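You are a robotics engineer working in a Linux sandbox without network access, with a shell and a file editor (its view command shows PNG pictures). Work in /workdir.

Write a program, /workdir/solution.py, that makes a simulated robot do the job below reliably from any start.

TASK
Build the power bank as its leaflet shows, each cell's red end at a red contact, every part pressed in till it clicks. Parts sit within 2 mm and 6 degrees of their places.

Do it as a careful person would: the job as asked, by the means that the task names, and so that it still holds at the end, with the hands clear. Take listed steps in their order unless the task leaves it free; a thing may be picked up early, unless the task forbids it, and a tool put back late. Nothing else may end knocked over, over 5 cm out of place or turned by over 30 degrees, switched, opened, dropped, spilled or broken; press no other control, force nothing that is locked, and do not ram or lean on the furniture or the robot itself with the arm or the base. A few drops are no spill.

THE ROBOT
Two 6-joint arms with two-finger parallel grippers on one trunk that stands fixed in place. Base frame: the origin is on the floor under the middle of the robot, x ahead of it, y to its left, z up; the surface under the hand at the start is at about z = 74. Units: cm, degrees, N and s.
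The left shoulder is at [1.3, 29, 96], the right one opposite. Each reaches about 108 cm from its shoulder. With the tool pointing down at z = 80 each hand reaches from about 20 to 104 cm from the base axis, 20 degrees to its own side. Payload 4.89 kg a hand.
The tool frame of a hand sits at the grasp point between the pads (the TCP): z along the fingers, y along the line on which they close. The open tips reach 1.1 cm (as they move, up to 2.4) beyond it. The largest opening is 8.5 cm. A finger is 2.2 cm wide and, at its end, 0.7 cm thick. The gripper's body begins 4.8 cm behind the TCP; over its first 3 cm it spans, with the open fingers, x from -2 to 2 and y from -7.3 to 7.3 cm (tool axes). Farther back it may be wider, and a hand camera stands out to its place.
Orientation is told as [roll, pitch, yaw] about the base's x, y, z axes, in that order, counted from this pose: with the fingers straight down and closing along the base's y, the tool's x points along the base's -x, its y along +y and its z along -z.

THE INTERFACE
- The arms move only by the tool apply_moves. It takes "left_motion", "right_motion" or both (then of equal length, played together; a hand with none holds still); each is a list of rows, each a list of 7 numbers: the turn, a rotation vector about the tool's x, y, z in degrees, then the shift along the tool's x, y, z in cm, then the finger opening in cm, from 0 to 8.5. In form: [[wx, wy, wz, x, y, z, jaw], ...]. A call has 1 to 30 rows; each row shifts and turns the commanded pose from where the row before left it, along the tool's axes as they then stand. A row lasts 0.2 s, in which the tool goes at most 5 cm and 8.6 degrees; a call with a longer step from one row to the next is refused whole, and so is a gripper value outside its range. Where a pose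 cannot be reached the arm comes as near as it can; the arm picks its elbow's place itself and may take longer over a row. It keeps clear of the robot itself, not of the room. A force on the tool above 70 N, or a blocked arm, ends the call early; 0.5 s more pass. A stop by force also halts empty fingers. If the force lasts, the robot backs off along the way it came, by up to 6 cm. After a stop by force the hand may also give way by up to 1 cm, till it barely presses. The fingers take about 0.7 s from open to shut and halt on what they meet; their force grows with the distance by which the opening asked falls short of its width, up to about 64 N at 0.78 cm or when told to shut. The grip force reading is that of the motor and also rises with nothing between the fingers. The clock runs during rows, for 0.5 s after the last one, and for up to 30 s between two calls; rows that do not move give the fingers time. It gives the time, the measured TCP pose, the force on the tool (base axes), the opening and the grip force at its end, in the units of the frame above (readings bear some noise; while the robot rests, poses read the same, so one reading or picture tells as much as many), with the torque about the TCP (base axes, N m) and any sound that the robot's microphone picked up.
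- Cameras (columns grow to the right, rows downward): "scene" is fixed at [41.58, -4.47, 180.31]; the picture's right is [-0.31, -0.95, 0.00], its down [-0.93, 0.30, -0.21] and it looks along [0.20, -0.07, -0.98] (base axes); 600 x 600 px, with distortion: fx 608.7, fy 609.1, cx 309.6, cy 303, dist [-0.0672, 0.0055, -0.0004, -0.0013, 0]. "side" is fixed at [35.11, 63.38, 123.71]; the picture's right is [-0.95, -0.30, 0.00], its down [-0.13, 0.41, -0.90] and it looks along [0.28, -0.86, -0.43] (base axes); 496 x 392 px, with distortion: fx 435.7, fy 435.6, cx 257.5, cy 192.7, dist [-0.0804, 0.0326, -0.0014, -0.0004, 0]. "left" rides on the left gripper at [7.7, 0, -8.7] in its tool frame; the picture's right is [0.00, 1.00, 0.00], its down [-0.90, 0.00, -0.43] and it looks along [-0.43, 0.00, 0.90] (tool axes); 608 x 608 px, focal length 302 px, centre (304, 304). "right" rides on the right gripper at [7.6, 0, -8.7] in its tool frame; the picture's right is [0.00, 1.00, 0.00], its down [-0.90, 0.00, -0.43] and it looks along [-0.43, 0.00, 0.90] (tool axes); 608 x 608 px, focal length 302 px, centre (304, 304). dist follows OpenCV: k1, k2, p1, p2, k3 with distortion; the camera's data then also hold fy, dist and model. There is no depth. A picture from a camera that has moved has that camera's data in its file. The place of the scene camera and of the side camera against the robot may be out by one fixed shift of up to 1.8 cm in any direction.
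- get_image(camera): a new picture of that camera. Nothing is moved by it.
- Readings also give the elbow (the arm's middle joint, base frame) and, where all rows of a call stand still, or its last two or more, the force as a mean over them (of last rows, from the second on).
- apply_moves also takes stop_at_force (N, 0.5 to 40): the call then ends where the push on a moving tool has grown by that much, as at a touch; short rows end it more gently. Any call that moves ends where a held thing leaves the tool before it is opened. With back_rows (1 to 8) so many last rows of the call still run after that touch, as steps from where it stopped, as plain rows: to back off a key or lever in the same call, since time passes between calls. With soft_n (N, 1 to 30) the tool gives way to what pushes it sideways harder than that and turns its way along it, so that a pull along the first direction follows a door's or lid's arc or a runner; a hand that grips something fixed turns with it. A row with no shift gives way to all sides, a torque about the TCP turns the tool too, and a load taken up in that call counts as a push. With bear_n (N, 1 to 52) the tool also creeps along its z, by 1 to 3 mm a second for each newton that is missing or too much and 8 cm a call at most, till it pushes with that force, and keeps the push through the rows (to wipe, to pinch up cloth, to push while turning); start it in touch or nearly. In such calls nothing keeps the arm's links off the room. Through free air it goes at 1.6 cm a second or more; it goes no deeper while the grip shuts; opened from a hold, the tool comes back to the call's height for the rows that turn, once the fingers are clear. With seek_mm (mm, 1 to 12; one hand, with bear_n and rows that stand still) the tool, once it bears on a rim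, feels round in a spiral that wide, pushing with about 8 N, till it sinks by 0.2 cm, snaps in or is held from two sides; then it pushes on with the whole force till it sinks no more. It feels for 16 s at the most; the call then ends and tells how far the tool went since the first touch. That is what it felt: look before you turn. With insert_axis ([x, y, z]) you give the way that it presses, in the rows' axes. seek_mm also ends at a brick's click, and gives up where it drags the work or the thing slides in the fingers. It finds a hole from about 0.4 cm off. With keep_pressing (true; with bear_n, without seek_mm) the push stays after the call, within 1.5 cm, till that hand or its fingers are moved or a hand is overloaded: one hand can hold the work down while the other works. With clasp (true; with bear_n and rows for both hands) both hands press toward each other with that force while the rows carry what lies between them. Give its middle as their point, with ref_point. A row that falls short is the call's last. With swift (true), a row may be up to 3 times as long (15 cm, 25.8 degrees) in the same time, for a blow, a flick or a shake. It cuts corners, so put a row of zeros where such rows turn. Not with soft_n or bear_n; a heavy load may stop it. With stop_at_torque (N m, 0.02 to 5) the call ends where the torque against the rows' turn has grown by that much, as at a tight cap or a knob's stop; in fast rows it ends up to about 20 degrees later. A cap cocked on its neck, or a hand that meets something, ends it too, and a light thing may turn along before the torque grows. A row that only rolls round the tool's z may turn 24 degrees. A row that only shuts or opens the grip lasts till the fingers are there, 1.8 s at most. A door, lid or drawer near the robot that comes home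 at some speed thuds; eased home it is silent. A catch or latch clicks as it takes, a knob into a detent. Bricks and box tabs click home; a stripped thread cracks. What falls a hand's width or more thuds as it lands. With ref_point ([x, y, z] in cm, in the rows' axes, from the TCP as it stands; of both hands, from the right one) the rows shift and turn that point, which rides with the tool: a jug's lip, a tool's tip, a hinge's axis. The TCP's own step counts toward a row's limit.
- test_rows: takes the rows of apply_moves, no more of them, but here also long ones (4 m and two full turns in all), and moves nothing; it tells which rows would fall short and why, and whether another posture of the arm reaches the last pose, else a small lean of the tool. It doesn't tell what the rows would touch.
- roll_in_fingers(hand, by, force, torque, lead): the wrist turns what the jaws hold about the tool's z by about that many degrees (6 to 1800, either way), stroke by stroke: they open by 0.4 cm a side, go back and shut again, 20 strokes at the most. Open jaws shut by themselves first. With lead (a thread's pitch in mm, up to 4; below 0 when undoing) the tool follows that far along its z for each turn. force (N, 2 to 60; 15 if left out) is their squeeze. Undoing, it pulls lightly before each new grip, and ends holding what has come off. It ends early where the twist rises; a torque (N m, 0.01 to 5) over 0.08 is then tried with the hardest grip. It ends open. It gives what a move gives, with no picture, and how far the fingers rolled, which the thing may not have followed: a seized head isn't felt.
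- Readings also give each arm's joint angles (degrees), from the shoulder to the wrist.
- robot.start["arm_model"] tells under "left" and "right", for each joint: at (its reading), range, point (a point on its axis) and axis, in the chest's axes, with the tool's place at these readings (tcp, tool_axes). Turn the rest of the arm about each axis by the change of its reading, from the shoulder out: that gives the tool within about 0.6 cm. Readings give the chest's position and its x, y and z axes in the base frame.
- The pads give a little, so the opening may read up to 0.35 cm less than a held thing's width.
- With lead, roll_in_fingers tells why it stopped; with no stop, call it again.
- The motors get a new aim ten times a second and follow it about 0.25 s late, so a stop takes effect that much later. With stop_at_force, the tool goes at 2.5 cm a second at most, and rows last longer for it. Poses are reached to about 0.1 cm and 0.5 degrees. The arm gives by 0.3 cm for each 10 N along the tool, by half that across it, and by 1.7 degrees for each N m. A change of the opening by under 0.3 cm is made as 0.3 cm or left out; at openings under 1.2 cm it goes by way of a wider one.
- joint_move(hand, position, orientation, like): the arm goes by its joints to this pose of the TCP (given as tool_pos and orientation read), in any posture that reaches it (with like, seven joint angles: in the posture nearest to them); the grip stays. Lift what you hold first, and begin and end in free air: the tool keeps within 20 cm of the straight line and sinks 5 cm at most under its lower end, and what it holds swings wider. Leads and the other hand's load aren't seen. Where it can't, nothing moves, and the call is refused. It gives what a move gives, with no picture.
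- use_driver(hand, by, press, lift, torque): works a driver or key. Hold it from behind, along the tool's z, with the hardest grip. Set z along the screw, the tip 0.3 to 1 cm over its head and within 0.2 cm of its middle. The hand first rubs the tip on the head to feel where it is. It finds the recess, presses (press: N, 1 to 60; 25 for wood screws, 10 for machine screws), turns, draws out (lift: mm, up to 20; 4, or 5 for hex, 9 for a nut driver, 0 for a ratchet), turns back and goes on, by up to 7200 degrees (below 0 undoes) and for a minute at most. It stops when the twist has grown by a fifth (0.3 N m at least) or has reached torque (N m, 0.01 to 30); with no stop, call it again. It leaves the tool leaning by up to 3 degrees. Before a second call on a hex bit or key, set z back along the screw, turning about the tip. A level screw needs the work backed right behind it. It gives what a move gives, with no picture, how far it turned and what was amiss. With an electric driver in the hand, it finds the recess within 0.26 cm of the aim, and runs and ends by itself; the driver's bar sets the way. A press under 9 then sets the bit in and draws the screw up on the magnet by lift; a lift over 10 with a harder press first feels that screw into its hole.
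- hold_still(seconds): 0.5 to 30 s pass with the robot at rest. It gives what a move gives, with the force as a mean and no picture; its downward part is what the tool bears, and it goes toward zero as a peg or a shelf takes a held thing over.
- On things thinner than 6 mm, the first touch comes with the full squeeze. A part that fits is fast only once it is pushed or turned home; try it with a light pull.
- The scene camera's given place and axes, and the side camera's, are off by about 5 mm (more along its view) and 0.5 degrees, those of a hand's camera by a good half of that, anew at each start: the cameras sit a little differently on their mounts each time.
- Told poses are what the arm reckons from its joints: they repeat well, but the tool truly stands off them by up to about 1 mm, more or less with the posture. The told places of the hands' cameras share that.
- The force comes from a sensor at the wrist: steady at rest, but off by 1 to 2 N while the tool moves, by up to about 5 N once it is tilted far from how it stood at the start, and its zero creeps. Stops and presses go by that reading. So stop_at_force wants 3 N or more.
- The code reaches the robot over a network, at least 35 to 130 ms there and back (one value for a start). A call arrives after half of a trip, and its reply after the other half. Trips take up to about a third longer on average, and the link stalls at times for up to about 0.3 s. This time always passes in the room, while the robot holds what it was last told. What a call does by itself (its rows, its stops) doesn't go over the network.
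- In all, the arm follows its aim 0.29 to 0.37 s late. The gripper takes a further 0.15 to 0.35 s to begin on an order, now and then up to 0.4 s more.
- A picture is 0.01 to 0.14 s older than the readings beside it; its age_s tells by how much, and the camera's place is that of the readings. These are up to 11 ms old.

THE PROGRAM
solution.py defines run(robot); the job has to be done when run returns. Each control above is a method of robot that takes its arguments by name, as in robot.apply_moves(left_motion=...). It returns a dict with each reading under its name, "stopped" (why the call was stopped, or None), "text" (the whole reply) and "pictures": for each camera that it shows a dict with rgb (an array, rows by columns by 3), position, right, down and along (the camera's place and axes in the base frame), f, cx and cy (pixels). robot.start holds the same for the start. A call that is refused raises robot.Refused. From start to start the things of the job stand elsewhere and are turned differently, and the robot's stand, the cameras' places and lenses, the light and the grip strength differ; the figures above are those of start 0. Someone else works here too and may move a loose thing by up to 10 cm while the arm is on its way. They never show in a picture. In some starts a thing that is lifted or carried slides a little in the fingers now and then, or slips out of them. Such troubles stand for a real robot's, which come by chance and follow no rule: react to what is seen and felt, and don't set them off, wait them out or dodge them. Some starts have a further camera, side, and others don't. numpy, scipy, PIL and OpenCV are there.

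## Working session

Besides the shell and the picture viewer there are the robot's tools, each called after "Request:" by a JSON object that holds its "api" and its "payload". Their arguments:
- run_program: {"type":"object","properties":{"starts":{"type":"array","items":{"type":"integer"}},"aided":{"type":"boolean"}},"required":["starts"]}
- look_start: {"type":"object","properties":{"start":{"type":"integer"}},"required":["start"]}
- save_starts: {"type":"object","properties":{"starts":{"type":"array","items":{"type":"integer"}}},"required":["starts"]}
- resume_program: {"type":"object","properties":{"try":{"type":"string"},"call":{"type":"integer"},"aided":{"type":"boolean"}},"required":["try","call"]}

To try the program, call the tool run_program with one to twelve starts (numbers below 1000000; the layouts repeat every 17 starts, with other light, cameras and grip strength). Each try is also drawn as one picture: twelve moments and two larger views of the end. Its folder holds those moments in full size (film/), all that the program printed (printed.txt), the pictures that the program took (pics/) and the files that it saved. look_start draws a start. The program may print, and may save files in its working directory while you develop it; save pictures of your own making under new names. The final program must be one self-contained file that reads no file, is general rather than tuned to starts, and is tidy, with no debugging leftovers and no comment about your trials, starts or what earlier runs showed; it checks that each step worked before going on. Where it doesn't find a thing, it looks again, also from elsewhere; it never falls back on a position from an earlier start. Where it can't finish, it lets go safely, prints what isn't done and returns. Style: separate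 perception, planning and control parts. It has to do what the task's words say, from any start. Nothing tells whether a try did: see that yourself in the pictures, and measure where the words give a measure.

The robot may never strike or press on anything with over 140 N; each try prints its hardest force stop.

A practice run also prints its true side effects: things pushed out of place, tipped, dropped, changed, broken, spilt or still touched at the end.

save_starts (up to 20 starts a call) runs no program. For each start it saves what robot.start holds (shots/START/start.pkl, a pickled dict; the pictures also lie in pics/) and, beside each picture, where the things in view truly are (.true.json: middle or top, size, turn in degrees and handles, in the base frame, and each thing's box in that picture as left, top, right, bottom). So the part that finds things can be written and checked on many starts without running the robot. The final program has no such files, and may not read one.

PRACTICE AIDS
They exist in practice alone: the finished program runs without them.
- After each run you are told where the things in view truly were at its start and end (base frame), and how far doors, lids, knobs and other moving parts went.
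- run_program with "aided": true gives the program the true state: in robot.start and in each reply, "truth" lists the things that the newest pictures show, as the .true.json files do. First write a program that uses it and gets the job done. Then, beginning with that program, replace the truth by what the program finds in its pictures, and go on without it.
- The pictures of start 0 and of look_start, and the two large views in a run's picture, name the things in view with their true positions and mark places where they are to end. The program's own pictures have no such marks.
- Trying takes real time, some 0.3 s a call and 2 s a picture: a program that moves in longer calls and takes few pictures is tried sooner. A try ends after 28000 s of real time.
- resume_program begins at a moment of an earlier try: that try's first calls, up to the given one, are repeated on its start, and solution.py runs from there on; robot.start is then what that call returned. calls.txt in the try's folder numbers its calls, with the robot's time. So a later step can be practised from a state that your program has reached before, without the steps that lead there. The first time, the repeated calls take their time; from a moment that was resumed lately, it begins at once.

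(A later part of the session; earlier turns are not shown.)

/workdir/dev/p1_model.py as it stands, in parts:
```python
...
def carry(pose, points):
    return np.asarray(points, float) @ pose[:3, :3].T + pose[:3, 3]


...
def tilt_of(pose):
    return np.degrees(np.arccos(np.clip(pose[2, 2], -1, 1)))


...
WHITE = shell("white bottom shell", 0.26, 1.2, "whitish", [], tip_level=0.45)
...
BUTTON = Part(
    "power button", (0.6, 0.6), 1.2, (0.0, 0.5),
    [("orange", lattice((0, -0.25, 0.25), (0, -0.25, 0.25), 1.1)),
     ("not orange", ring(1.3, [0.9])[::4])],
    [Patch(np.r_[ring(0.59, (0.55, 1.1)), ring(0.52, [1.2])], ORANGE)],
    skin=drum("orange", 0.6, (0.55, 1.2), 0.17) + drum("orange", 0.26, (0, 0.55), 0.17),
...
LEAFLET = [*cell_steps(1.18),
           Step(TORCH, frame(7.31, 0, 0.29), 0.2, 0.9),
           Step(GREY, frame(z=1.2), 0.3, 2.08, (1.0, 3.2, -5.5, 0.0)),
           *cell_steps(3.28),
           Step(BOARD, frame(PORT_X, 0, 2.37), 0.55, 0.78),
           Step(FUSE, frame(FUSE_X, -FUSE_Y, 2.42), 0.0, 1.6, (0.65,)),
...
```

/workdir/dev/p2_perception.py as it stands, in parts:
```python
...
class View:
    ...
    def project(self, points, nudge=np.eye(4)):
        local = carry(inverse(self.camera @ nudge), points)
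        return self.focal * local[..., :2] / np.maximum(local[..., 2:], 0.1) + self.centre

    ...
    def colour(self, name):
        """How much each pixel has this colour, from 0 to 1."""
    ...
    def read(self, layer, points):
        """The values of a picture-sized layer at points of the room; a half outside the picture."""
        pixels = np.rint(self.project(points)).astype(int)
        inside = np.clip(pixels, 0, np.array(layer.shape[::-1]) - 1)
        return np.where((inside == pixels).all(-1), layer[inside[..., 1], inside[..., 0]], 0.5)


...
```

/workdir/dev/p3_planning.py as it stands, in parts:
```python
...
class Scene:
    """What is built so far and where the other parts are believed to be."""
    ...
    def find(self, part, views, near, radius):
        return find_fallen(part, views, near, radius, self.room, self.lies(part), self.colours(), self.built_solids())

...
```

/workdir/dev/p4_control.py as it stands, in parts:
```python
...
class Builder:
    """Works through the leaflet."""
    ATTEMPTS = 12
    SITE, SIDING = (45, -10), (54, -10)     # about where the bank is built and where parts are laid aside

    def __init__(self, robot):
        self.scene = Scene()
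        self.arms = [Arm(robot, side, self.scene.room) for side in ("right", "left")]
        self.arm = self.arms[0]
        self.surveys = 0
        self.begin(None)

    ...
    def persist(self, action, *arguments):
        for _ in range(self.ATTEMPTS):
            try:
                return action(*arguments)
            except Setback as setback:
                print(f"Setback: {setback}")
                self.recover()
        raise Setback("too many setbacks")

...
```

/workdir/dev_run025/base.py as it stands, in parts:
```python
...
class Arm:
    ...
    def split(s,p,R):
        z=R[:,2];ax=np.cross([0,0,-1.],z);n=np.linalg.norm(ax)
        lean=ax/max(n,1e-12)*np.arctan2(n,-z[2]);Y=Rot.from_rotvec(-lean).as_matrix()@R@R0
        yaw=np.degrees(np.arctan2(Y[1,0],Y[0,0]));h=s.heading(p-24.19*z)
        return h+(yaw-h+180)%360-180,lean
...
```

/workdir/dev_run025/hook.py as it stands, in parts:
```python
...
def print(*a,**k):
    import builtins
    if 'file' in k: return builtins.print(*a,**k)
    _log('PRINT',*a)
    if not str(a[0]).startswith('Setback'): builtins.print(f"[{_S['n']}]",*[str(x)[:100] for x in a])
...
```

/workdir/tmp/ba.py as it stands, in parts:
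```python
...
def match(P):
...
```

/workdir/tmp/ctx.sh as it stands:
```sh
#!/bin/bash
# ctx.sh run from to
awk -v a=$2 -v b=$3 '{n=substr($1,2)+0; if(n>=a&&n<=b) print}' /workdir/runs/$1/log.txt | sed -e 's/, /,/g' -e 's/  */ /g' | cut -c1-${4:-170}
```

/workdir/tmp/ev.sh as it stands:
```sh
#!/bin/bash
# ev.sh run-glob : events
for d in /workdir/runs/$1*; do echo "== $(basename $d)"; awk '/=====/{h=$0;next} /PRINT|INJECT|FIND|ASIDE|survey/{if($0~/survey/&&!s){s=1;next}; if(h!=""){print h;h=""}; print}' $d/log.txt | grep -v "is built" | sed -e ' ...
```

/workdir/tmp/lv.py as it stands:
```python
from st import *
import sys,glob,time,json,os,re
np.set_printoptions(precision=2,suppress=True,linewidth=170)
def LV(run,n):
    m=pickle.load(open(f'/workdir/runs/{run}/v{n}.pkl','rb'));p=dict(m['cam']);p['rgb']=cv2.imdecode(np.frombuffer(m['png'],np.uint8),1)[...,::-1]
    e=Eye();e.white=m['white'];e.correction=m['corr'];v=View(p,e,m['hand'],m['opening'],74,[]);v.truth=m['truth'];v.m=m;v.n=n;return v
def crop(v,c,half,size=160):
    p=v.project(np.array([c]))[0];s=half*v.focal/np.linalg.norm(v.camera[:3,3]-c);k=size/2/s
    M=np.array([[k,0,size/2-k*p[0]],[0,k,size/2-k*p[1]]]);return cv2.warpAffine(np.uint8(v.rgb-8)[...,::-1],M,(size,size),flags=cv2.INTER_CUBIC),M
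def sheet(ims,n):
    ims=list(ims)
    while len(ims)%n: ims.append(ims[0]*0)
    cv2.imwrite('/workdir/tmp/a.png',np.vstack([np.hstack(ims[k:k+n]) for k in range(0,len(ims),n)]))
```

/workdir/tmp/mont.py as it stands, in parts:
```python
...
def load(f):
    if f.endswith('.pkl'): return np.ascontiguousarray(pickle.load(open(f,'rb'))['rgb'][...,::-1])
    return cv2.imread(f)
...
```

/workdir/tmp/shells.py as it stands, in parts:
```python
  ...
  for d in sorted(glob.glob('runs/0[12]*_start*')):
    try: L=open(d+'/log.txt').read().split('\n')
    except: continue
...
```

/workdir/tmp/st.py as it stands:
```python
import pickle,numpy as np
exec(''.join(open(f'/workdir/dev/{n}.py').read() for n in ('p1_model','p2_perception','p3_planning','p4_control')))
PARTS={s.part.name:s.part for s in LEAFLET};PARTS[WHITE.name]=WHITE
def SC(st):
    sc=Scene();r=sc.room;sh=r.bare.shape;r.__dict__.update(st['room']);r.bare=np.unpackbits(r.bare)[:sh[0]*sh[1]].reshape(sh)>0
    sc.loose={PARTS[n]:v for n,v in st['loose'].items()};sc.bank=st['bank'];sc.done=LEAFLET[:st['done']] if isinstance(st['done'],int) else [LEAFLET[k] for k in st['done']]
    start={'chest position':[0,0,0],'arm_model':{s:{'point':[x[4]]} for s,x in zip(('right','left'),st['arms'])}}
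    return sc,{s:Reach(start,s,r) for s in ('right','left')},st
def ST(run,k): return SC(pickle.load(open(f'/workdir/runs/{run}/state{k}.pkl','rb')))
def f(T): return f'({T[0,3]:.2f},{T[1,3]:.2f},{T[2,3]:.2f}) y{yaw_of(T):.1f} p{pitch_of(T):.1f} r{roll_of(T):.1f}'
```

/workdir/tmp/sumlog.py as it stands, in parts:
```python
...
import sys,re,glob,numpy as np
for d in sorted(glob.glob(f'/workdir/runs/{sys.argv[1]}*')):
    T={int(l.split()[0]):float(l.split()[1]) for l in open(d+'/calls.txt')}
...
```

```bash
cd /workdir; for s in 25 28 29 30; do tmp/ev.sh 030_start$s 150 34; done
```

```text
== 030_start25
[154] ===== 3 cell t=192.6
[162]  the left row 7 : the held thing left the tool
[174] FIND cell [170,172,174] 5s 0.72 [70.9 -0.1 75.4] t0 err [ 0.02 -0.01 -0.06] -0.3 tilt 56
[180] FIND cell [176,178,180] 4s 0.72 [70.9 -0.1 75.4] t0 err [ 0.02 0.03 -0.08] -0.4 tilt 56
[231] ===== 5 grey middle shell t=297.9
[243] INJECT grey middle shell
[244]  the right arm stopped: the held thing left the tool (injected)
[254] FIND grey middle shell [252,254] 3s 1.82 [37.4 -9.9 75.2] t0 err [0.03 0.01 0.02] -0.2 tilt 0
[260] FIND grey middle shell [256,258,260] 5s 1.84 [37.4 -9.9 75.2] t0 err [ 0. -0.04 -0.01] -0.0 tilt 0
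[537] ===== 14 top cover t=699.8
[546] INJECT top cover
[547]  the right arm stopped: the held thing left the tool (injected)
[559] FIND top cover [555,557,559] 4s 1.81 [ 51.6 -10.1 74.6] t0 err [-0.04 0.14 0.04] 0.1 tilt 0
[565] FIND top cover [561,563,565] 4s 1.81 [ 51.6 -10.1 74.7] t0 err [-0.04 0.14 0.06] 0.2 tilt 0
[565]  the fingers can't get at the top cover
[576] FIND top cover [572,574,576] 4s 1.79 [ 51.6 -10.1 74.6] t0 err [-0.03 0.14 0.05] 0.2 tilt 0
[582] FIND top cover [578,580,582] 4s 1.80 [ 51.6 -10.1 74.7] t0 err [-0.02 0.14 0.05] 0.2 tilt 0
[582]  the fingers can't get at the top cover
[593] FIND top cover [589,591,593] 4s 1.79 [ 51.6 -10.1 74.7] t0 err [-0.03 0.14 0.05] 0.2 tilt 0
[599] FIND top cover [595,597,599] 4s 1.82 [ 51.5 -10.1 74.6] t0 err [-0.06 0.15 0.04] 0.1 tilt 0
[599]  the fingers can't get at the top cover
[610] FIND top cover [606,608,610] 6s 1.81 [ 51.5 -10.1 74.6] t0 err [-0.05 0.15 0.05] 0.1 tilt 0
[616] FIND top cover [612,614,616] 7s 1.81 [ 51.6 -10.1 74.6] t0 err [-0.03 0.12 0.04] 0.2 tilt 0
[616]  the fingers can't get at the top cover
[627] FIND top cover [623,625,627] 4s 1.80 [ 51.6 -10.1 74.7] t0 err [-0.03 0.15 0.06] 0.2 tilt 0
[633] FIND top cover [629,631,633] 4s 1.82 [ 51.6 -10.1 74.7] t0 err [-0.03 0.13 0.05] 0.2 tilt 0
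[633]  the fingers can't get at the top cover
[644] FIND top cover [640,642,644] 4s 1.80 [ 51.5 -10.1 74.6] t0 err [-0.05 0.14 0.05] 0.1 tilt 0
[650] FIND top cover [646,648,650] 4s 1.82 [ 51.6 -10.1 74.7] t0 err [-0.04 0.14 0.06] 0.2 tilt 0
[650]  the fingers can't get at the top cover
[661] FIND top cover [657,659,661] 5s 1.79 [ 51.6 -10.1 74.7] t0 err [-0.04 0.15 0.05] 0.2 tilt 0
[667] FIND top cover [663,665,667] 4s 1.82 [ 51.6 -10. 74.7] t0 err [-0.02 0.15 0.06] 0.2 tilt 0
[667]  the fingers can't get at the top cover
[678] FIND top cover [674,676,678] 4s 1.80 [ 51.6 -10.1 74.6] t0 err [-0.03 0.13 0.04] 0.2 tilt 0
== 030_start28
[201] ===== 5 grey middle shell t=247.8
[209] INJECT grey middle shell
[210]  the right arm stopped: the held thing left the tool (injected)
[222] FIND grey middle shell [218,220,222] 5s 1.82 [56. -9. 75.8] t5 err [-0.04 0. 0.02] 0.1 tilt 4
[228] FIND grey middle shell [224,226,228] 5s 1.83 [56. -9. 75.8] t5 err [-0.01 0. 0.02] 0.2 tilt 4
[375] ===== 10 control board t=467.8
[383]  the left row 6 : the held thing left the tool
[395] FIND control board [391,393,395] 7s 1.71 [ 62.5 -13.2 74.6] t0 err [-0.07 0.01 -0.05] 0.3 tilt 0 | 0.41 [ 59.9 -12.9 79.3] t68 err [-2.68 0.27 4
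[401] FIND control board [397,399,401] 4s 1.75 [ 62.5 -13.2 74.5] t0 err [-0.07 0. -0.09] 0.3 tilt 0
[433] ===== 11 fuse t=554.6
[441] INJECT fuse
[442]  the right arm stopped: the held thing left the tool (injected)
[454] FIND fuse [450,452,454] 5s 0.70 [ 47.2 -11.4 77.8] t94 err [-0.63 0.26 0.31] -17.5 tilt 34
[460] FIND fuse [456,458,460] 2s 0.76 [ 47.3 -11.6 77.6] t41 err [-0.49 0.1 0.05] -0.6 tilt 34
[460]  the fingers can't get at the fuse
[471] FIND fuse [467,469,471] 5s 0.69 [ 47.4 -11.6 77.5] t21 err [-0.39 0.11 0.01] -1.3 tilt 34 | 0.17 [ 48.6 -11.7 76.9] t75 err [ 0.83 0.02 -0.61] -
[477] FIND fuse [473,475,477] 2s 0.76 [ 47.3 -11.6 77.6] t43 err [-0.51 0.11 0.09] 1.1 tilt 34 | 0.47 [ 48.3 -11.5 77.3] t97 err [ 0.54 0.21 -0.22] 7.
[477]  the fingers can't get at the fuse
[488] FIND fuse [484,486,488] 5s 0.58 [ 47.3 -11.3 77.5] t45 err [-0.53 0.37 -0.04] -3.4 tilt 34 | 0.44 [ 48.2 -11.4 77.2] t83 err [ 0.43 0.33 -0.33] 
[494] FIND fuse [490,492,494] 3s 0.76 [ 47.2 -11.6 77.5] t47 err [-0.61 0.11 -0.02] -2.9 tilt 34
[494]  the fingers can't get at the fuse
[505] FIND fuse [501,503,505] 6s 0.56 [ 47.3 -11.3 77.4] t47 err [-0.52 0.37 -0.08] -4.2 tilt 34 | 0.25 [ 48.4 -11.4 77.4] t80 err [ 0.59 0.3 -0.11] -
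[511] FIND fuse [507,509,511] 2s 0.56 [ 47.3 -11.4 77.5] t44 err [-0.52 0.35 0. ] -4.6 tilt 34
[511]  the fingers can't get at the fuse
[522] FIND fuse [518,520,522] 5s 0.70 [ 47.3 -11.6 77.5] t42 err [-0.55 0.06 0.04] 0.5 tilt 34
[528] FIND fuse [524,526,528] 2s 0.78 [ 47.2 -11.6 77.5] t47 err [-0.6 0.13 -0.02] -1.3 tilt 34
[528]  the fingers can't get at the fuse
[539] FIND fuse [535,537,539] 5s 0.69 [ 47.3 -11.7 77.6] t43 err [-0.53 0.03 0.09] 3.1 tilt 34
[545] FIND fuse [541,543,545] 2s 0.77 [ 47.3 -11.6 77.5] t42 err [-0.48 0.1 0.05] 1.9 tilt 34
[545]  the fingers can't get at the fuse
[556] FIND fuse [552,554,556] 5s 0.64 [ 47.1 -11.7 77.7] t88 err [-0.67 0.05 0.15] 7.4 tilt 34
[562] FIND fuse [558,560,562] 2s 0.78 [ 47.3 -11.6 77.6] t45 err [-0.51 0.11 0.12] 1.1 tilt 34
[562]  the fingers can't get at the fuse
[573] FIND fuse [569,571,573] 5s 0.71 [ 47.1 -11.4 77.7] t84 err [-0.71 0.26 0.2 ] -16.9 tilt 34
== 030_start29
[65] ===== 0 cell t=96.3
[72] INJECT cell
[73]  the left arm stopped: the held thing left the tool (injected)
[85] FIND cell [81,83,85] 5s 0.81 [57.1 -6.8 75.5] t0 err [-0.02 0.03 -0.11] 0.2 tilt 2
[91] FIND cell [87,89,91] 2s 0.81 [57.1 -6.8 75.5] t0 err [-0.02 0.02 -0.11] 0.1 tilt 2
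[379] ===== 10 control board t=520.3
[388] INJECT control board
[389]  the right arm stopped: the held thing left the tool (injected)
[401] FIND control board [397,399,401] 7s 1.76 [ 44.9 -11.5 77. ] t0 err [-0.08 -0.02 0.03] -0.2 tilt 0
[407] FIND control board [403,405,407] 4s 1.78 [ 44.9 -11.5 77. ] t0 err [-0.08 -0.03 0.03] -0.4 tilt 0
[580] ===== 15 window pane t=786.6
[587] INJECT window pane
[588]  the right arm stopped: the held thing left the tool (injected)
[600] FIND window pane [596,598,600] 8s 1.72 [ 65.5 -26.6 74.1] t0 err [-0.14 -0.11 -0.01] 0.4 tilt 0 | 0.37 [ 70.5 -28.8 75.2] t64 err [ 4.9 -2.33 1.
[606] FIND window pane [602,604,606] 3s 1.71 [ 65.5 -26.6 74.1] t0 err [-0.13 -0.07 -0.02] -0.3 tilt 0
[609]  something is in the way of the fingers at the window pane
[620] FIND window pane [616,618,620] 5s 1.76 [ 65.4 -26.6 74.1] t0 err [-0.16 -0.09 0.03] 0.6 tilt 0 | 0.34 [ 70.7 -28.8 75.2] t65 err [ 5.15 -2.32 1.
[626] FIND window pane [622,624,626] 3s 1.72 [ 65.5 -26.6 74.1] t0 err [-0.14 -0.08 -0.02] -0.2 tilt 0
[626]  the fingers can't get at the window pane
[637] FIND window pane [633,635,637] 4s 1.67 [ 65.4 -26.6 74.1] t0 err [-0.16 -0.07 -0.02] -0.2 tilt 0 | 0.35 [ 70.7 -28.9 75.2] t68 err [ 5.08 -2.39 
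[643] FIND window pane [639,641,643] 3s 1.69 [ 65.5 -26.6 74.1] t0 err [-0.13 -0.06 0. ] -0.2 tilt 0
[643]  the fingers can't get at the window pane
[654] FIND window pane [650,652,654] 4s 1.65 [ 65.5 -26.6 74.1] t0 err [-0.13 -0.07 -0.02] -0.1 tilt 0 | 0.34 [ 70.7 -28.8 75.2] t69 err [ 5.15 -2.3 1
[660] FIND window pane [656,658,660] 2s 1.69 [ 65.5 -26.6 74.1] t0 err [-0.13 -0.08 -0.01] -0.3 tilt 0
[660]  the fingers can't get at the window pane
[671] FIND window pane [667,669,671] 4s 1.72 [ 65.5 -26.6 74.1] t0 err [-0.15 -0.08 -0.02] -0.3 tilt 0 | 0.36 [ 70.8 -28.8 75.2] t67 err [ 5.16 -2.34 
[677] FIND window pane [673,675,677] 2s 1.69 [ 65.5 -26.6 74.1] t0 err [-0.15 -0.06 0.01] -0.2 tilt 0
[677]  the fingers can't get at the window pane
[688] FIND window pane [684,686,688] 4s 1.72 [ 65.4 -26.6 74.1] t0 err [-0.16 -0.06 -0.02] -0.2 tilt 0 | 0.35 [ 70.7 -28.8 75.2] t69 err [ 5.09 -2.29 
[694] FIND window pane [690,692,694] 4s 1.71 [ 65.5 -26.6 74.1] t0 err [-0.14 -0.06 0.01] -0.2 tilt 0
[694]  the fingers can't get at the window pane
[705] FIND window pane [701,703,705] 4s 1.70 [ 65.5 -26.6 74.1] t0 err [-0.13 -0.09 0.01] -0.2 tilt 0 | 0.36 [ 70.8 -28.9 75.2] t68 err [ 5.16 -2.36 1
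[711] FIND window pane [707,709,711] 3s 1.68 [ 65.4 -26.6 74.1] t0 err [-0.15 -0.05 -0.03] -0.2 tilt 0
[711]  the fingers can't get at the window pane
== 030_start30
[0] ===== lay_out_shell t=0
[20] FIND white bottom shell [16,18,20] 3s 1.87 [42.6 20. 74.8] t0 err [0.25 0.3 0.09] 0.5 tilt 0
[26] FIND white bottom shell [22,24,26] 4s 1.86 [42.6 20. 74.8] t0 err [0.22 0.26 0.08] 0.3 tilt 0
[130] ===== 2 cell t=174.6
[138]  the left row 5 : the held thing left the tool
[150] FIND cell [146,148,150] 5s 0.40 [49. 10.5 74.9] t0 err [-0.01 -0.12 0.03] 1.0 tilt 27 | 0.11 [50.3 12.5 78.6] t66 err [1.32 1.89 3.74] 53.7 tilt
[156] FIND cell [152,154,156] 2s 0.83 [49. 10.6 74.9] t0 err [ 0.01 -0.01 0.03] 0.5 tilt 27
[278] ===== 6 cell t=363.4
[286]  the right row 7 : the held thing left the tool
[298] FIND cell [294,296,298] 5s 0.72 [64.4 9. 75.4] t0 err [-0.08 -0.06 0.05] -0.2 tilt 23
[304] FIND cell [300,302,304] 2s 0.73 [64.5 9.1 75.4] t0 err [-0.04 -0.04 0.04] -0.3 tilt 23
[359] ===== 8 cell t=477.8
[368] INJECT cell
[369]  the right arm stopped: the held thing left the tool (injected)
[381] FIND cell [377,379,381] 5s 0.49 [46.6 -2.3 74.9] t0 err [-0.06 0.02 0.04] 0.3 tilt 57
[387] FIND cell [383,385,387] 2s 0.52 [46.7 -2.3 75. ] t0 err [-0.05 0.03 0.06] 0.3 tilt 57
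[392] ASIDE lean 0
[407] FIND cell [403,405,407] 5s 0.80 [ 54.5 -10.4 74.9] t0 err [-0.06 0.02 0.04] 0.2 tilt 56
[413] FIND cell [409,411,413] 2s 0.78 [ 54.6 -10.4 74.9] t0 err [-0.05 0.01 0.05] 0.2 tilt 56
[445] ===== 9 cell t=616.2
[453] INJECT cell
[454]  the left arm stopped: the held thing left the tool (injected)
[466] FIND cell [462,464,466] 7s 0.82 [51.6 -0.8 74.9] t0 err [-0. 0.03 0.04] 0.2 tilt 151
[472] FIND cell [468,470,472] 4s 0.83 [51.6 -0.8 74.9] t0 err [0.03 0.01 0.03] 0.2 tilt 151
[611] ===== 14 top cover t=834.8
[618]  the right row 3 : the held thing left the tool
[628] FIND top cover [626,628] 4s 
[638] survey wall -59.75 top cov (78,-42) power b (62,-30) window (80,-24)
[645] INJECT top cover
[646]  the right arm stopped: the held thing left the tool (injected)
[656] FIND top cover [654,656] 3s 
[666] survey wall -59.75 top cov (78,-42) power b (62,-29) window (80,-24)
[715] ===== 15 window pane t=982.4
[722] INJECT window pane
```

```bash
cd /workdir; cat > tmp/ev2.py <<'E'
"""ev2.py run [from to] : compact events"""
import re,sys,glob
lo,hi=(int(sys.argv[2]),int(sys.argv[3])) if len(sys.argv)>3 else (0,9999)
mx=int(sys.argv[4]) if len(sys.argv)>4 else 25
for d in sorted(glob.glob(f'/workdir/runs/{sys.argv[1]}*')):
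    print('==',d[14:]);steps=[];cur=None;first=True
    for l in open(d+'/log.txt'):
        m=re.match(r'\[(\d+)\] (.*)',l)
        if not m: continue
        n=int(m[1]);t=m[2].strip()
        if t.startswith('====='): cur=[n,t[6:].split(' t=')[0],[]];steps.append(cur);continue
        if not lo<=n<=hi: continue
        e=None
        if t.startswith('INJECT'): e='INJ'
        elif t.startswith('FIND'):
            m=re.search(r'\ds (\S+) \[(.*?)\] t(\d+) err \[(.*?)\] (\S+) tilt (\d+)',t)
            if m:
                err=sum(float(x)**2 for x in m[4].split())**.5
                e=f"F{float(m[1]):.1f}({','.join(m[2].split())})t{m[3]}/{m[6]}e{err:.1f}"
            else: e='F-' if not re.search(r'\ds \S',t) else 'F?'+t.split('s ',1)[1][:28]
            if cur[2] and cur[2][-1][1].startswith('F') and n-cur[2][-1][0]<8 and not cur[2][-1][1].startswith('F-'): cur[2].pop()
        elif t.startswith('ASIDE'): e='aside'+t.split()[-1]
        elif t.startswith('survey'):
            if not first: e='survey'
            first=False
        elif t.startswith('PRINT'):
            t=t[6:].replace('Setback: ','')
            if 'injected' in t or 'is built' in t: continue
            e='SLIP' if 'left the tool' in t else '"'+re.sub(r'\b(the|The) ','',t)[:52]+'"'
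        if e: cur[2].append((n,e))
    for k,(n,name,ev) in enumerate(steps):
        if ev:
            end=steps[k+1][0] if k+1<len(steps) else -1
            print(f' {name} [{n}-{end}]:',' '.join(f'{n}:{e}' if not e.startswith('F') or i<3 else e for i,(n,e) in enumerate(ev[:mx])),f'...+{len(ev)-mx}' if len(ev)>mx else '')
E
for s in 26 27; do python3 tmp/ev2.py 030_start$s; done
```

```text
== 030_start26
 4 torch module [179-230]: 186:INJ 205:F1.9(53.3,-17.1,74.5)t0/0e0.1 
 5 grey middle shell [230-301]: 240:"grey middle shell is not where it was in fingers" 245:aside0 263:F1.9(56.,-10.,75.2)t0/0e0.0 
 11 fuse [444-1158]: 451:INJ 470:F0.7(45.7,-15.8,77.8)t47/45e0.1 482:aside0 F0.9(55.7,-10.1,74.5)t91/90e0.1 511:aside0 F0.7(55.9,-10.2,74.5)t88/90e0.1 541:aside0 F0.8(56.,-9.9,74.5)t90/90e0.1 566:aside0 F0.7(55.9,-10.1,74.5)t87/90e0.1 590:aside0 F0.9(56.,-9.9,74.6)t91/90e0.1 614:aside0 F0.9(56.2,-9.8,74.5)t89/90e0.1 643:aside0 F0.7(55.9,-10.1,74.5)t87/90e0.1 674:aside0 F0.8(56.1,-9.9,74.5)t88/90e0.0 703:aside0 F0.8(56.1,-9.9,74.5)t89/90e0.0 733:aside0 F0.7(55.9,-10.1,74.5)t90/90e0.1 763:aside0 F0.8(56.1,-9.9,74.6)t89/90e0.1 791:aside0 ...+24
 12 fuse [1158-1943]: 1166:INJ 1185:F0.7(47.4,-15.8,77.8)t55/50e0.1 1195:aside0 F0.8(56.2,-10.2,74.5)t89/90e0.1 1219:aside0 F0.9(56.1,-10.,74.6)t89/90e0.1 1243:aside0 F0.9(56.2,-10.1,74.5)t89/90e0.1 1267:aside0 F0.9(56.2,-10.1,74.5)t90/90e0.1 1297:aside0 F0.8(56.3,-9.7,74.6)t89/90e0.1 1325:aside0 F0.8(55.9,-9.9,74.5)t88/90e0.1 1350:aside0 F0.8(56.,-9.9,74.5)t88/90e0.1 1375:aside0 F0.9(56.1,-10.1,74.5)t89/90e0.1 1406:aside0 F0.9(56.1,-10.1,74.5)t88/90e0.0 1431:aside0 F0.8(55.9,-9.9,74.5)t89/90e0.1 1460:aside0 F0.7(55.9,-10.1,74.6)t88/90e0.1 1489:aside0 ...+31
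 13 display [1943--1]: 1952:INJ 1958:"display has left fingers" 1959:"display has left fingers" F0.5(45.3,-24.2,76.5)t13/39e6.4 1977:"fingers can't get at display" F0.5(45.3,-24.1,76.8)t9/39e6.3 1994:"fingers can't get at display" F0.5(45.3,-24.2,76.7)t7/39e6.4 2011:"fingers can't get at display" F0.6(45.5,-24.5,76.4)t0/39e6.8 2028:"fingers can't get at display" F0.5(45.5,-24.3,76.5)t16/39e6.5 2045:"fingers can't get at display" F0.6(45.5,-24.3,76.5)t0/39e6.6 2062:"fingers can't get at display" F0.6(45.2,-24.2,76.4)t5/39e6.5 2079:"fingers can't get at display" F0.5(45.3,-24.,76.6)t4/39e6.3 2096:"fingers can't get at display" F0.6(45.4,-24.1,76.6)t0/39e6.3 2113:"fingers can't get at display" F0.6(45.4,-24.4,76.6)t0/39e6.6 2130:"fingers can't get at display" 2135:"Giving up: too many setbacks" 2136:"Not fitted: display, top cover, window pane, power b" 
== 030_start27
 lay_out_shell  [0-43]: 26:F1.8(56.,-35.1,74.5)t0/0e0.2 
 1 cell [111-195]: 120:INJ 139:F0.7(38.9,-7.4,75.9)t0/33e0.1 148:aside0 F0.8(57.5,-10.6,74.9)t0/34e0.1 
 11 fuse [464-540]: 472:INJ 491:F0.8(60.1,-15.7,74.2)t83/90e0.1 
 13 display [566-616]: 573:INJ 592:F1.9(54.4,-11.7,74.5)t0/0e0.1 
 16 power button [687--1]: 694:INJ 713:F0.7(59.1,-16.8,75.1)t172/0e0.5 721:aside65 F0.5(56.7,-9.9,74.6)t22/90e0.1 761:"power button does not enter its seat" 773:"power button does not enter its seat" 791:"power button does not enter its seat" 830:"power button has not clicked in" F0.6(39.1,-14.2,79.1)t35/120e0.3 856:aside35 F0.6(56.8,-10.3,74.7)t175/180e0.1 886:aside65 F0.5(57.2,-9.8,74.7)t157/90e0.3 915:aside65 F0.6(57.1,-10.1,74.6)t178/180e0.1 945:aside65 F0.5(57.1,-10.1,74.7)t156/90e0.3 975:aside65 F0.6(57.1,-10.2,74.6)t179/180e0.1 1005:aside65 F0.5(56.9,-10.1,74.8)t165/90e0.3 1033:aside65 F0.6(57.2,-10.,74.7)t173/180e0.1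 1063:aside65 F0.5(57.2,-10.,74.7)t158/90e0.2 ...+90
```

```bash
cd /workdir; for s in 31 32; do python3 tmp/ev2.py 030_start$s; done; python3 tmp/ev2.py 030_start30 700 999
```

```text
== 030_start31
 2 cell [128-205]: 138:SLIP 156:F0.8(48.7,-10.8,74.9)t0/28e0.1 160:aside0 F0.8(54.5,-9.6,74.9)t0/32e0.1 
 4 torch module [233-309]: 241:INJ 260:F1.0(76.5,-8.7,74.7)t167/166e0.1 265:aside65 266:SLIP F1.9(67.6,-16.7,74.4)t0/0e0.0 
 5 grey middle shell [309-369]: 319:INJ 336:F1.9(40.1,-10.1,75.9)t18/18e0.1 
 7 cell [397-487]: 415:"cell does not lie ready in its seat" 432:F0.8(46.,-11.4,78.)t8/15e0.0 442:aside0 F0.8(55.4,-9.5,74.9)t0/11e0.1 
 11 fuse [581-652]: 588:INJ 607:F0.9(63.3,-16.7,74.1)t86/90e0.1 
 14 top cover [717--1]: 837:"no top cover is to be had" 962:"no top cover is to be had" 1087:"no top cover is to be had" 1212:"no top cover is to be had" 1337:"no top cover is to be had" 1462:"no top cover is to be had" 1587:"no top cover is to be had" 1712:"no top cover is to be had" 1837:"no top cover is to be had" 1962:"no top cover is to be had" 2087:"no top cover is to be had" 2212:"no top cover is to be had" 2217:"Giving up: too many setbacks" 2218:"Not fitted: top cover, window pane, power button" 
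== 030_start32
 4 torch module [187-239]: 195:INJ 214:F1.9(63.1,-17.1,74.4)t0/0e0.1 
 10 control board [388-439]: 395:INJ 414:F1.7(56.8,-19.2,74.5)t0/0e0.2 
 12 fuse [472-592]: 479:INJ 498:F0.6(45.3,-14.9,77.8)t35/25e0.4 498:"fingers can't get at fuse" F0.6(45.3,-14.9,77.9)t36/25e0.4 525:aside15 F0.8(56.9,-17.,74.1)t83/90e0.2 
 14 top cover [616-669]: 623:INJ 638:F1.8(62.4,-49.6,74.6)t0/0e0.1 
 16 power button [698--1]: 705:INJ 724:F0.5(66.,-13.2,74.7)t157/90e0.2 727:"something is in way of fingers at power button" F0.5(65.9,-13.2,74.6)t171/90e0.2 747:"something is in way of fingers at power button" F0.5(66.,-13.2,74.7)t155/90e0.2 767:"something is in way of fingers at power button" F0.5(65.9,-13.3,74.7)t171/90e0.2 788:"something is in way of fingers at power button" F0.6(65.9,-13.3,74.9)t172/90e0.3 814:aside65 F0.7(55.9,-16.,74.6)t179/180e0.1 843:aside65 F0.6(55.1,-16.,74.7)t156/90e0.2 872:aside65 F0.7(55.,-15.9,74.6)t172/180e0.2 901:aside65 F0.6(55.1,-15.9,74.8)t154/90e0.3 930:aside65 F0.7(55.4,-16.4,74.6)t177/180e0.1 960:aside65 F0.6(55.2,-16.1,74.8)t160/90e0.4 990:aside65 F0.7(55.,-15.9,74.6)t176/180e0.1 1020:aside65 ...+94
== 030_start30
 15 window pane [715-804]: 722:INJ 741:F1.6(64.9,-18.4,74.)t0/0e0.1 741:"fingers can't get at window pane" F1.6(64.9,-18.4,74.)t0/0e0.1 758:"fingers can't get at window pane" F1.6(64.9,-18.4,74.1)t0/0e0.0 
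```

```bash
cd /workdir; cat > tmp/slips.py <<'E'
import re,glob,collections
import numpy as np
C=collections.Counter();N=collections.Counter()
for d in sorted(glob.glob('runs/0[1-3][0-9]_start*')):
    if d[5:8] not in ('016','017','020','022','025','030'): continue
    L=open(d+'/log.txt').read().split('\n');part='white';since=0;out=[];bank=None;held=False
    for i,l in enumerate(L):
        m=re.search(r'===== (\d+) (.*?) t=',l)
        if m: part=m[2];N[part]+=1
        m=re.search(r'fit (white|grey|top).*?\((.*?),(.*?),(.*?)\) y(\S+)',l)
        m=re.match(r'\[(\d+)\] ([rl]) (\d+) \[(.*?)\] .* tip (\S+) .* w (\S+) (\S+)',l)
        if m:
            g=float(m[7])>5 and float(m[6])>0.3
            if 'left the tool' in l and 'injected' not in l:
                r=int(re.search(r'row (\d+)',l)[1]);C[part]+=1
                out.append(f"{part.split()[-1]}@{(since+r)*0.2:.1f}s h{float(m[5]):.1f}")
            since=since+int(m[3])+3 if g and held else 0
            held=g
    if out: print(d[5:],' '.join(out))
print({k:(C[k],N[k]) for k in N})
E
python3 tmp/slips.py
```

```text
016_start0 cell@2.2s h4.1 cell@0.6s h2.6 cell@2.0s h5.7 cell@0.6s h2.8
016_start16 board@0.6s h2.0
016_start3 cell@4.6s h17.6 cell@0.6s h2.7 shell@2.6s h4.1 button@3.8s h5.7
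017_start3 shell@6.8s h4.4
017_start5 cell@0.6s h2.6 cell@0.6s h2.1 pane@3.2s h5.2
017_start7 fuse@0.6s h4.4
020_start13 cell@2.4s h3.6
020_start15 cell@2.0s h5.3
020_start9 module@2.8s h3.4 cover@3.2s h5.1
022_start13 white@2.6s h1.4 cell@3.0s h3.5
025_start18 cell@4.4s h5.2
025_start19 cell@2.6s h5.3 cover@0.6s h1.8 cover@4.0s h4.9
025_start20 cell@2.0s h5.4 board@3.8s h5.1
025_start21 cell@5.2s h3.5 cell@3.6s h5.3 cell@2.6s h5.3 cover@6.8s h1.2
025_start22 cell@2.6s h3.6 cell@5.6s h3.6
030_start25 cell@2.6s h3.6
030_start26 fuse@2.6s h5.6 fuse@2.2s h7.8
030_start28 board@2.4s h5.0
030_start30 cell@2.2s h3.7 cell@2.6s h4.6 cover@0.6s h1.9
030_start31 cell@5.6s h3.5 module@5.6s h6.4
{'cell': (23, 297), 'torch module': (2, 38), 'grey middle shell': (2, 38), 'control board': (3, 31), 'fuse': (3, 61), 'display': (0, 30), 'top cover': (5, 29), 'window pane': (1, 26), 'power button': (1, 25)}
```

```bash
cd /workdir; tmp/ctx.sh 030_start31 717 760 200 | cut -c1-190| head -40; grep survey runs/030_start31/log.txt | head -2 | cut -c1-300
```

```text
[717] fit grey middle shell [717] (44.86,-9.95,75.15) y-91.1 p0.0 r-0.0 [0.71] err [-0.04 0.05 -0.06] -0.1 tilt 0 
[717] fit grey middle shell [717] (44.86,-9.95,75.15) y-91.1 p0.0 r-0.0 [0.71] err [-0.04 0.05 -0.06] -0.1 tilt 0 
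[717] fit display [717] (44.12,-17.41,77.10) y-91.1 p-0.0 r0.0 [0.93] err [-0.08 -0.01 -0.05] -0.1 tilt 0 
[717] ===== 14 top cover t=1009.2
[718] r 21 [86.13,-36.92,85.22] [0.3,0.1,62.7] tip 9.62 F [-0.3,-0.7,1.4] w 6.88 0.0 
[719] sight top cover 719 0.20 (84.11,-41.54,74.00) y63. | 0.03 (95.41,-30.29,74.00) y45.
[720] r 4 [86.09,-36.92,95.44] [0.0,-0.1,63.1] tip 19.84 F [-0.3,-0.5,0.6] w 6.88 0.1 
[721] sight top cover 721 0.83 (83.24,-43.33,73.99) y63. | 0.06 (86.58,-45.05,74.00) y59. | 0.04 (92.18,-34.86,74.00) y31.8
[722] r 4 [86.33,-37.08,85.43] [-0.1,-0.1,63.6] tip 9.83 F [-0.3,-0.9,1.0] w 6.88 0.0 
[723] sight top cover 723 0.20 (84.11,-41.56,74.00) y63. | 0.04 (93.33,-30.95,74.00) y38. | 0.02 (93.66,-36.21,74.00) y39.
[724] r 4 [86.35,-37.07,95.44] [-0.1,-0.1,63.6] tip 19.84 F [-0.2,-1.0,0.5] w 6.88 0.1 
[725] sight top cover 725 0.83 (83.22,-43.33,73.99) y63. | 0.07 (86.58,-45.06,74.00) y59. | 0.03 (91.85,-34.32,74.00) y36.0
[726] r 4 [86.3,-37.09,85.44] [-0.1,-0.1,63.6] tip 9.84 F [-0.7,-0.4,1.3] w 6.88 0.1 
[727] sight top cover 727 0.20 (84.09,-41.55,74.00) y63. | 0.03 (93.29,-30.92,74.00) y38.2 | 0.02 (93.66,-35.09,74.00) y45.
[728] r 4 [86.32,-37.09,95.42] [-0.1,-0.1,63.6] tip 19.82 F [0.3,-0.6,0.7] w 6.88 0.1 
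[729] sight top cover 729 0.83 (83.24,-43.35,73.99) y63. | 0.03 (91.90,-34.34,74.00) y35.
[730] r 4 [86.33,-37.07,85.42] [-0.1,-0.1,63.6] tip 9.82 F [-0.5,-1.2,2.0] w 6.88 0.0 
[731] sight top cover 731 0.20 (84.09,-41.55,74.00) y63. | 0.03 (94.81,-30.20,74.00) y48.
[732] r 4 [86.39,-37.08,95.38] [0.0,0.1,63.6] tip 19.78 F [0.0,-0.9,1.0] w 6.88 0.0 
[733] sight top cover 733 0.84 (83.23,-43.33,73.99) y63. | 0.07 (86.55,-45.06,74.00) y59. | 0.04 (92.09,-34.90,74.00) y32.
[734] r 4 [86.36,-37.11,85.36] [0.1,0.1,63.6] tip 9.76 F [-0.8,-0.9,1.2] w 6.88 0.1 
[735] sight top cover 735 0.20 (84.08,-41.57,74.00) y63. | 0.03 (93.16,-30.71,74.00) y39.9 | 0.02 (93.76,-35.11,74.00) y46.
[736] r 4 [86.33,-37.0,95.48] [0.0,0.1,63.6] tip 19.88 F [-0.2,-1.0,0.5] w 6.88 0.0 
[737] sight top cover 737 0.83 (83.21,-43.36,73.99) y63. | 0.07 (86.54,-45.08,74.00) y59. | 0.03 (91.83,-34.34,74.00) y36.4
[738] r 4 [86.32,-37.09,85.39] [0.1,0.1,63.6] tip 9.79 F [-0.3,-0.4,1.8] w 6.88 0.1 
[739] sight top cover 739 0.20 (84.14,-41.52,74.00) y63. | 0.02 (93.56,-35.14,74.00) y45.
[740] r 4 [86.32,-37.09,95.44] [0.0,0.1,63.6] tip 19.84 F [-1.0,-0.9,0.5] w 6.88 0.0 
[741] sight top cover 741 0.82 (83.23,-43.35,73.99) y63. | 0.04 (93.51,-29.75,74.00) y58.
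[742] r 4 [86.31,-37.09,85.39] [0.1,0.1,63.6] tip 9.79 F [-0.8,-0.6,1.7] w 6.88 0.0 
[743] sight top cover 743 0.20 (84.08,-41.55,74.00) y63. | 0.04 (93.26,-30.84,74.00) y38. | 0.02 (93.50,-35.25,74.00) y45.0
[744] r 4 [86.34,-37.1,95.38] [0.0,0.1,63.6] tip 19.78 F [0.3,-0.6,0.7] w 6.88 0.1 
[745] sight top cover 745 0.83 (83.19,-43.34,73.99) y63. | 0.06 (86.55,-45.09,74.00) y59. | 0.03 (91.68,-34.47,74.00) y37.0
[746] r 4 [86.31,-37.11,85.39] [0.1,0.1,63.6] tip 9.79 F [-0.5,-0.4,1.3] w 6.88 0.0 
[747] sight top cover 747 0.20 (84.09,-41.56,74.00) y63. | 0.04 (93.30,-30.87,74.00) y38. | 0.02 (93.77,-35.24,74.00) y44.
[748] r 4 [86.28,-37.07,95.39] [-0.1,0.1,64.1] tip 19.79 F [0.3,-0.7,1.0] w 6.88 0.2 
[749] sight top cover 749 0.84 (83.22,-43.34,73.99) y63. | 0.05 (89.80,-38.73,74.00) y23. | 0.04 (93.81,-29.21,74.00) y58
[750] r 4 [86.33,-37.07,85.33] [-0.1,0.1,64.1] tip 9.73 F [-0.5,-0.8,1.0] w 6.88 0.1 
[751] sight top cover 751 0.20 (84.10,-41.56,74.00) y63. | 0.04 (93.19,-30.70,74.00) y40. | 0.02 (93.77,-35.11,74.00) y45.9
[752] r 4 [86.34,-37.08,95.43] [-0.1,0.1,63.6] tip 19.83 F [0.1,-0.5,0.9] w 6.88 0.1 
[753] sight top cover 753 0.84 (83.23,-43.34,73.99) y63. | 0.03 (92.25,-33.90,74.00) y34
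[10] survey wall -60.0 top cov (83,-43) white b (56,-15) grey mi (60,-45) cell (70,11) (72,2) (66,19) (76,2) (66,-0) (80,12) (89,9) (84,1) control (84,-14) torch m (81,-10) power b (72,-16) display (86,-9) fuse (81,-19) (87,-19) window  (87,-26)
```

```bash
cd /workdir/tmp; cat > e.py <<'E'
from lv import *
ims=[]
for r,n in (('030_start31',719),('030_start25',561)):
    ims.append(cv2.resize(np.uint8(LV(r,n).rgb-8)[...,::-1],(300,300),interpolation=cv2.INTER_AREA))
for r,ns,c,h in (('030_start28',(456,458),(47.6,-11.6,77.5),3),('030_start29',(602,604),(65.6,-26.5,74.2),5),('030_start26',(1973,1975),(45.8,-18,78),4),('030_start32',(494,496),(45.3,-14.9,77.8),3),('030_start30',(737,739),(64.9,-18.4,74.2),5)):
    for n in ns: ims.append(crop(LV(r,n),np.array(c),h,300)[0])
sheet(ims,4)
E
python3 e.py
```

```text
(no output)
```

View /workdir/tmp/a.png

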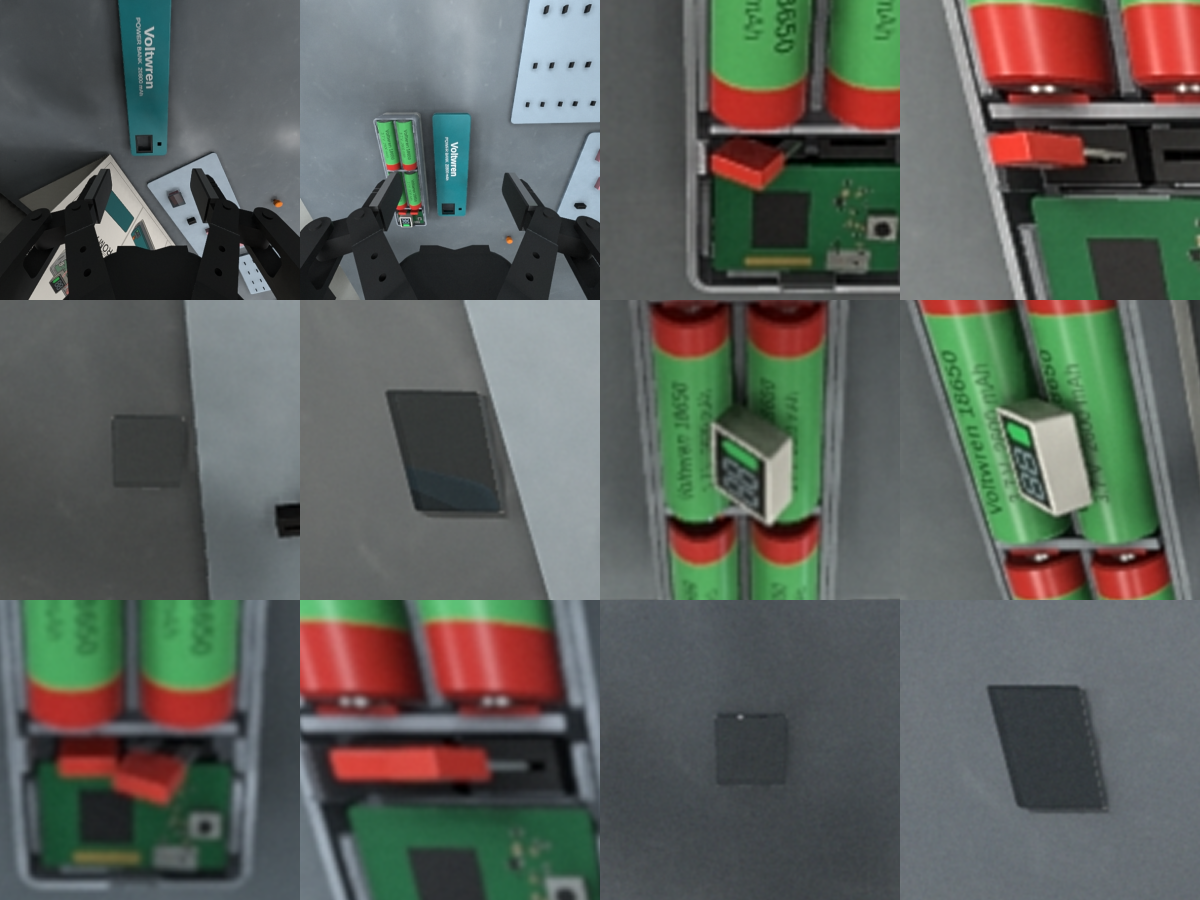

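```bash
cd /workdir/tmp
cat > fd.py <<'E'
from lv import *
def FD(run,n):
    f=pickle.load(open(f'/workdir/runs/{run}/find{n}.pkl','rb'));st=f['state'];sc=Scene();r=sc.room;sh=r.bare.shape;r.__dict__.update(st['room']);r.bare=np.unpackbits(r.bare)[:sh[0]*sh[1]].reshape(sh)>0
    P={s.part.name:s.part for s in LEAFLET};P[WHITE.name]=WHITE
    sc.loose={P[k]:v for k,v in st['loose'].items()};sc.bank=st['bank'];sc.done=[LEAFLET[k] for k in st['done']];sc.stray=f['stray']
    f['scene']=sc;f['part']=P[f['part']];f['views']=[LV(run,k) for k in f['views']]
    key={'white bottom shell':'white bottom','grey middle shell':'grey middle','cell':'lithium','torch module':'torch','control board':'control','fuse':'fuse','display':'charge','top cover':'top cover','window pane':'pane','power button':'button'}[f['part'].name]
    c=[t for v in f['views'] for t in v.truth or [] if key in t['name']]
    f['truth']=min(c,key=lambda t:np.linalg.norm(np.subtract(t['centre'],f['near'])[:2])) if c else None
    return f
def draw(v,part,pose,c,half,size=200):
    im,M=crop(v,np.array(c),half,size)
    for p in part.patches:
        px=v.project(carry(pose,p.points))@M[:,:2].T+M[:,2];cv2.polylines(im,[cv2.convexHull(np.int32(px))],True,(255,255,0),1)
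    return im
E
cat > e.py <<'E'
from fd import *
ims=[]
for r,n in (('030_start27',713),('030_start27',739),('030_start32',724),('030_start32',832),('030_start32',861)):
    n=min((int(re.search(r'find(\d+)',x)[1]) for x in glob.glob(f'../runs/{r}/find*.pkl')),key=lambda k:abs(k-n))
    f=FD(r,n);t=f['truth'];print(r,n,t['centre'],t['tilt'],t['yaw'],round(f['res'][0][0],2),round(tilt_of(f['res'][0][1])),[round(v.distance) for v in f['views']])
    for v in f['views']: ims.append(draw(v,BUTTON,f['res'][0][1],t['centre'],1.5))
    for v in f['views']:
        _,M=crop(v,np.array(t['centre']),1.5,200);ims.append(cv2.cvtColor(cv2.warpAffine(np.uint8(255*v.colour('orange')),M,(200,200)),cv2.COLOR_GRAY2BGR))
sheet(ims,6)
E
python3 e.py; cat st.py | head -20
```

```text
030_start27 713 [59.1, -16.9, 74.6] 0 -124.0 0.66 172 [18, 18, 18]
030_start27 742 [56.7, -9.8, 74.6] 90 43.0 0.48 22 [18, 18, 18]
030_start32 724 [66.0, -13.4, 74.6] 90 -166.0 0.52 157 [18, 18, 18]
030_start32 834 [56.0, -16.0, 74.6] 180 117.0 0.69 179 [18, 18, 18]
030_start32 864 [55.3, -15.9, 74.6] 90 -47.0 0.57 156 [18, 18, 18]
import pickle,numpy as np
exec(''.join(open(f'/workdir/dev/{n}.py').read() for n in ('p1_model','p2_perception','p3_planning','p4_control')))
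PARTS={s.part.name:s.part for s in LEAFLET};PARTS[WHITE.name]=WHITE
def SC(st):
    sc=Scene();r=sc.room;sh=r.bare.shape;r.__dict__.update(st['room']);r.bare=np.unpackbits(r.bare)[:sh[0]*sh[1]].reshape(sh)>0
    sc.loose={PARTS[n]:v for n,v in st['loose'].items()};sc.bank=st['bank'];sc.done=LEAFLET[:st['done']] if isinstance(st['done'],int) else [LEAFLET[k] for k in st['done']]
    start={'chest position':[0,0,0],'arm_model':{s:{'point':[x[4]]} for s,x in zip(('right','left'),st['arms'])}}
    return sc,{s:Reach(start,s,r) for s in ('right','left')},st
def ST(run,k): return SC(pickle.load(open(f'/workdir/runs/{run}/state{k}.pkl','rb')))
def f(T): return f'({T[0,3]:.2f},{T[1,3]:.2f},{T[2,3]:.2f}) y{yaw_of(T):.1f} p{pitch_of(T):.1f} r{roll_of(T):.1f}'
```

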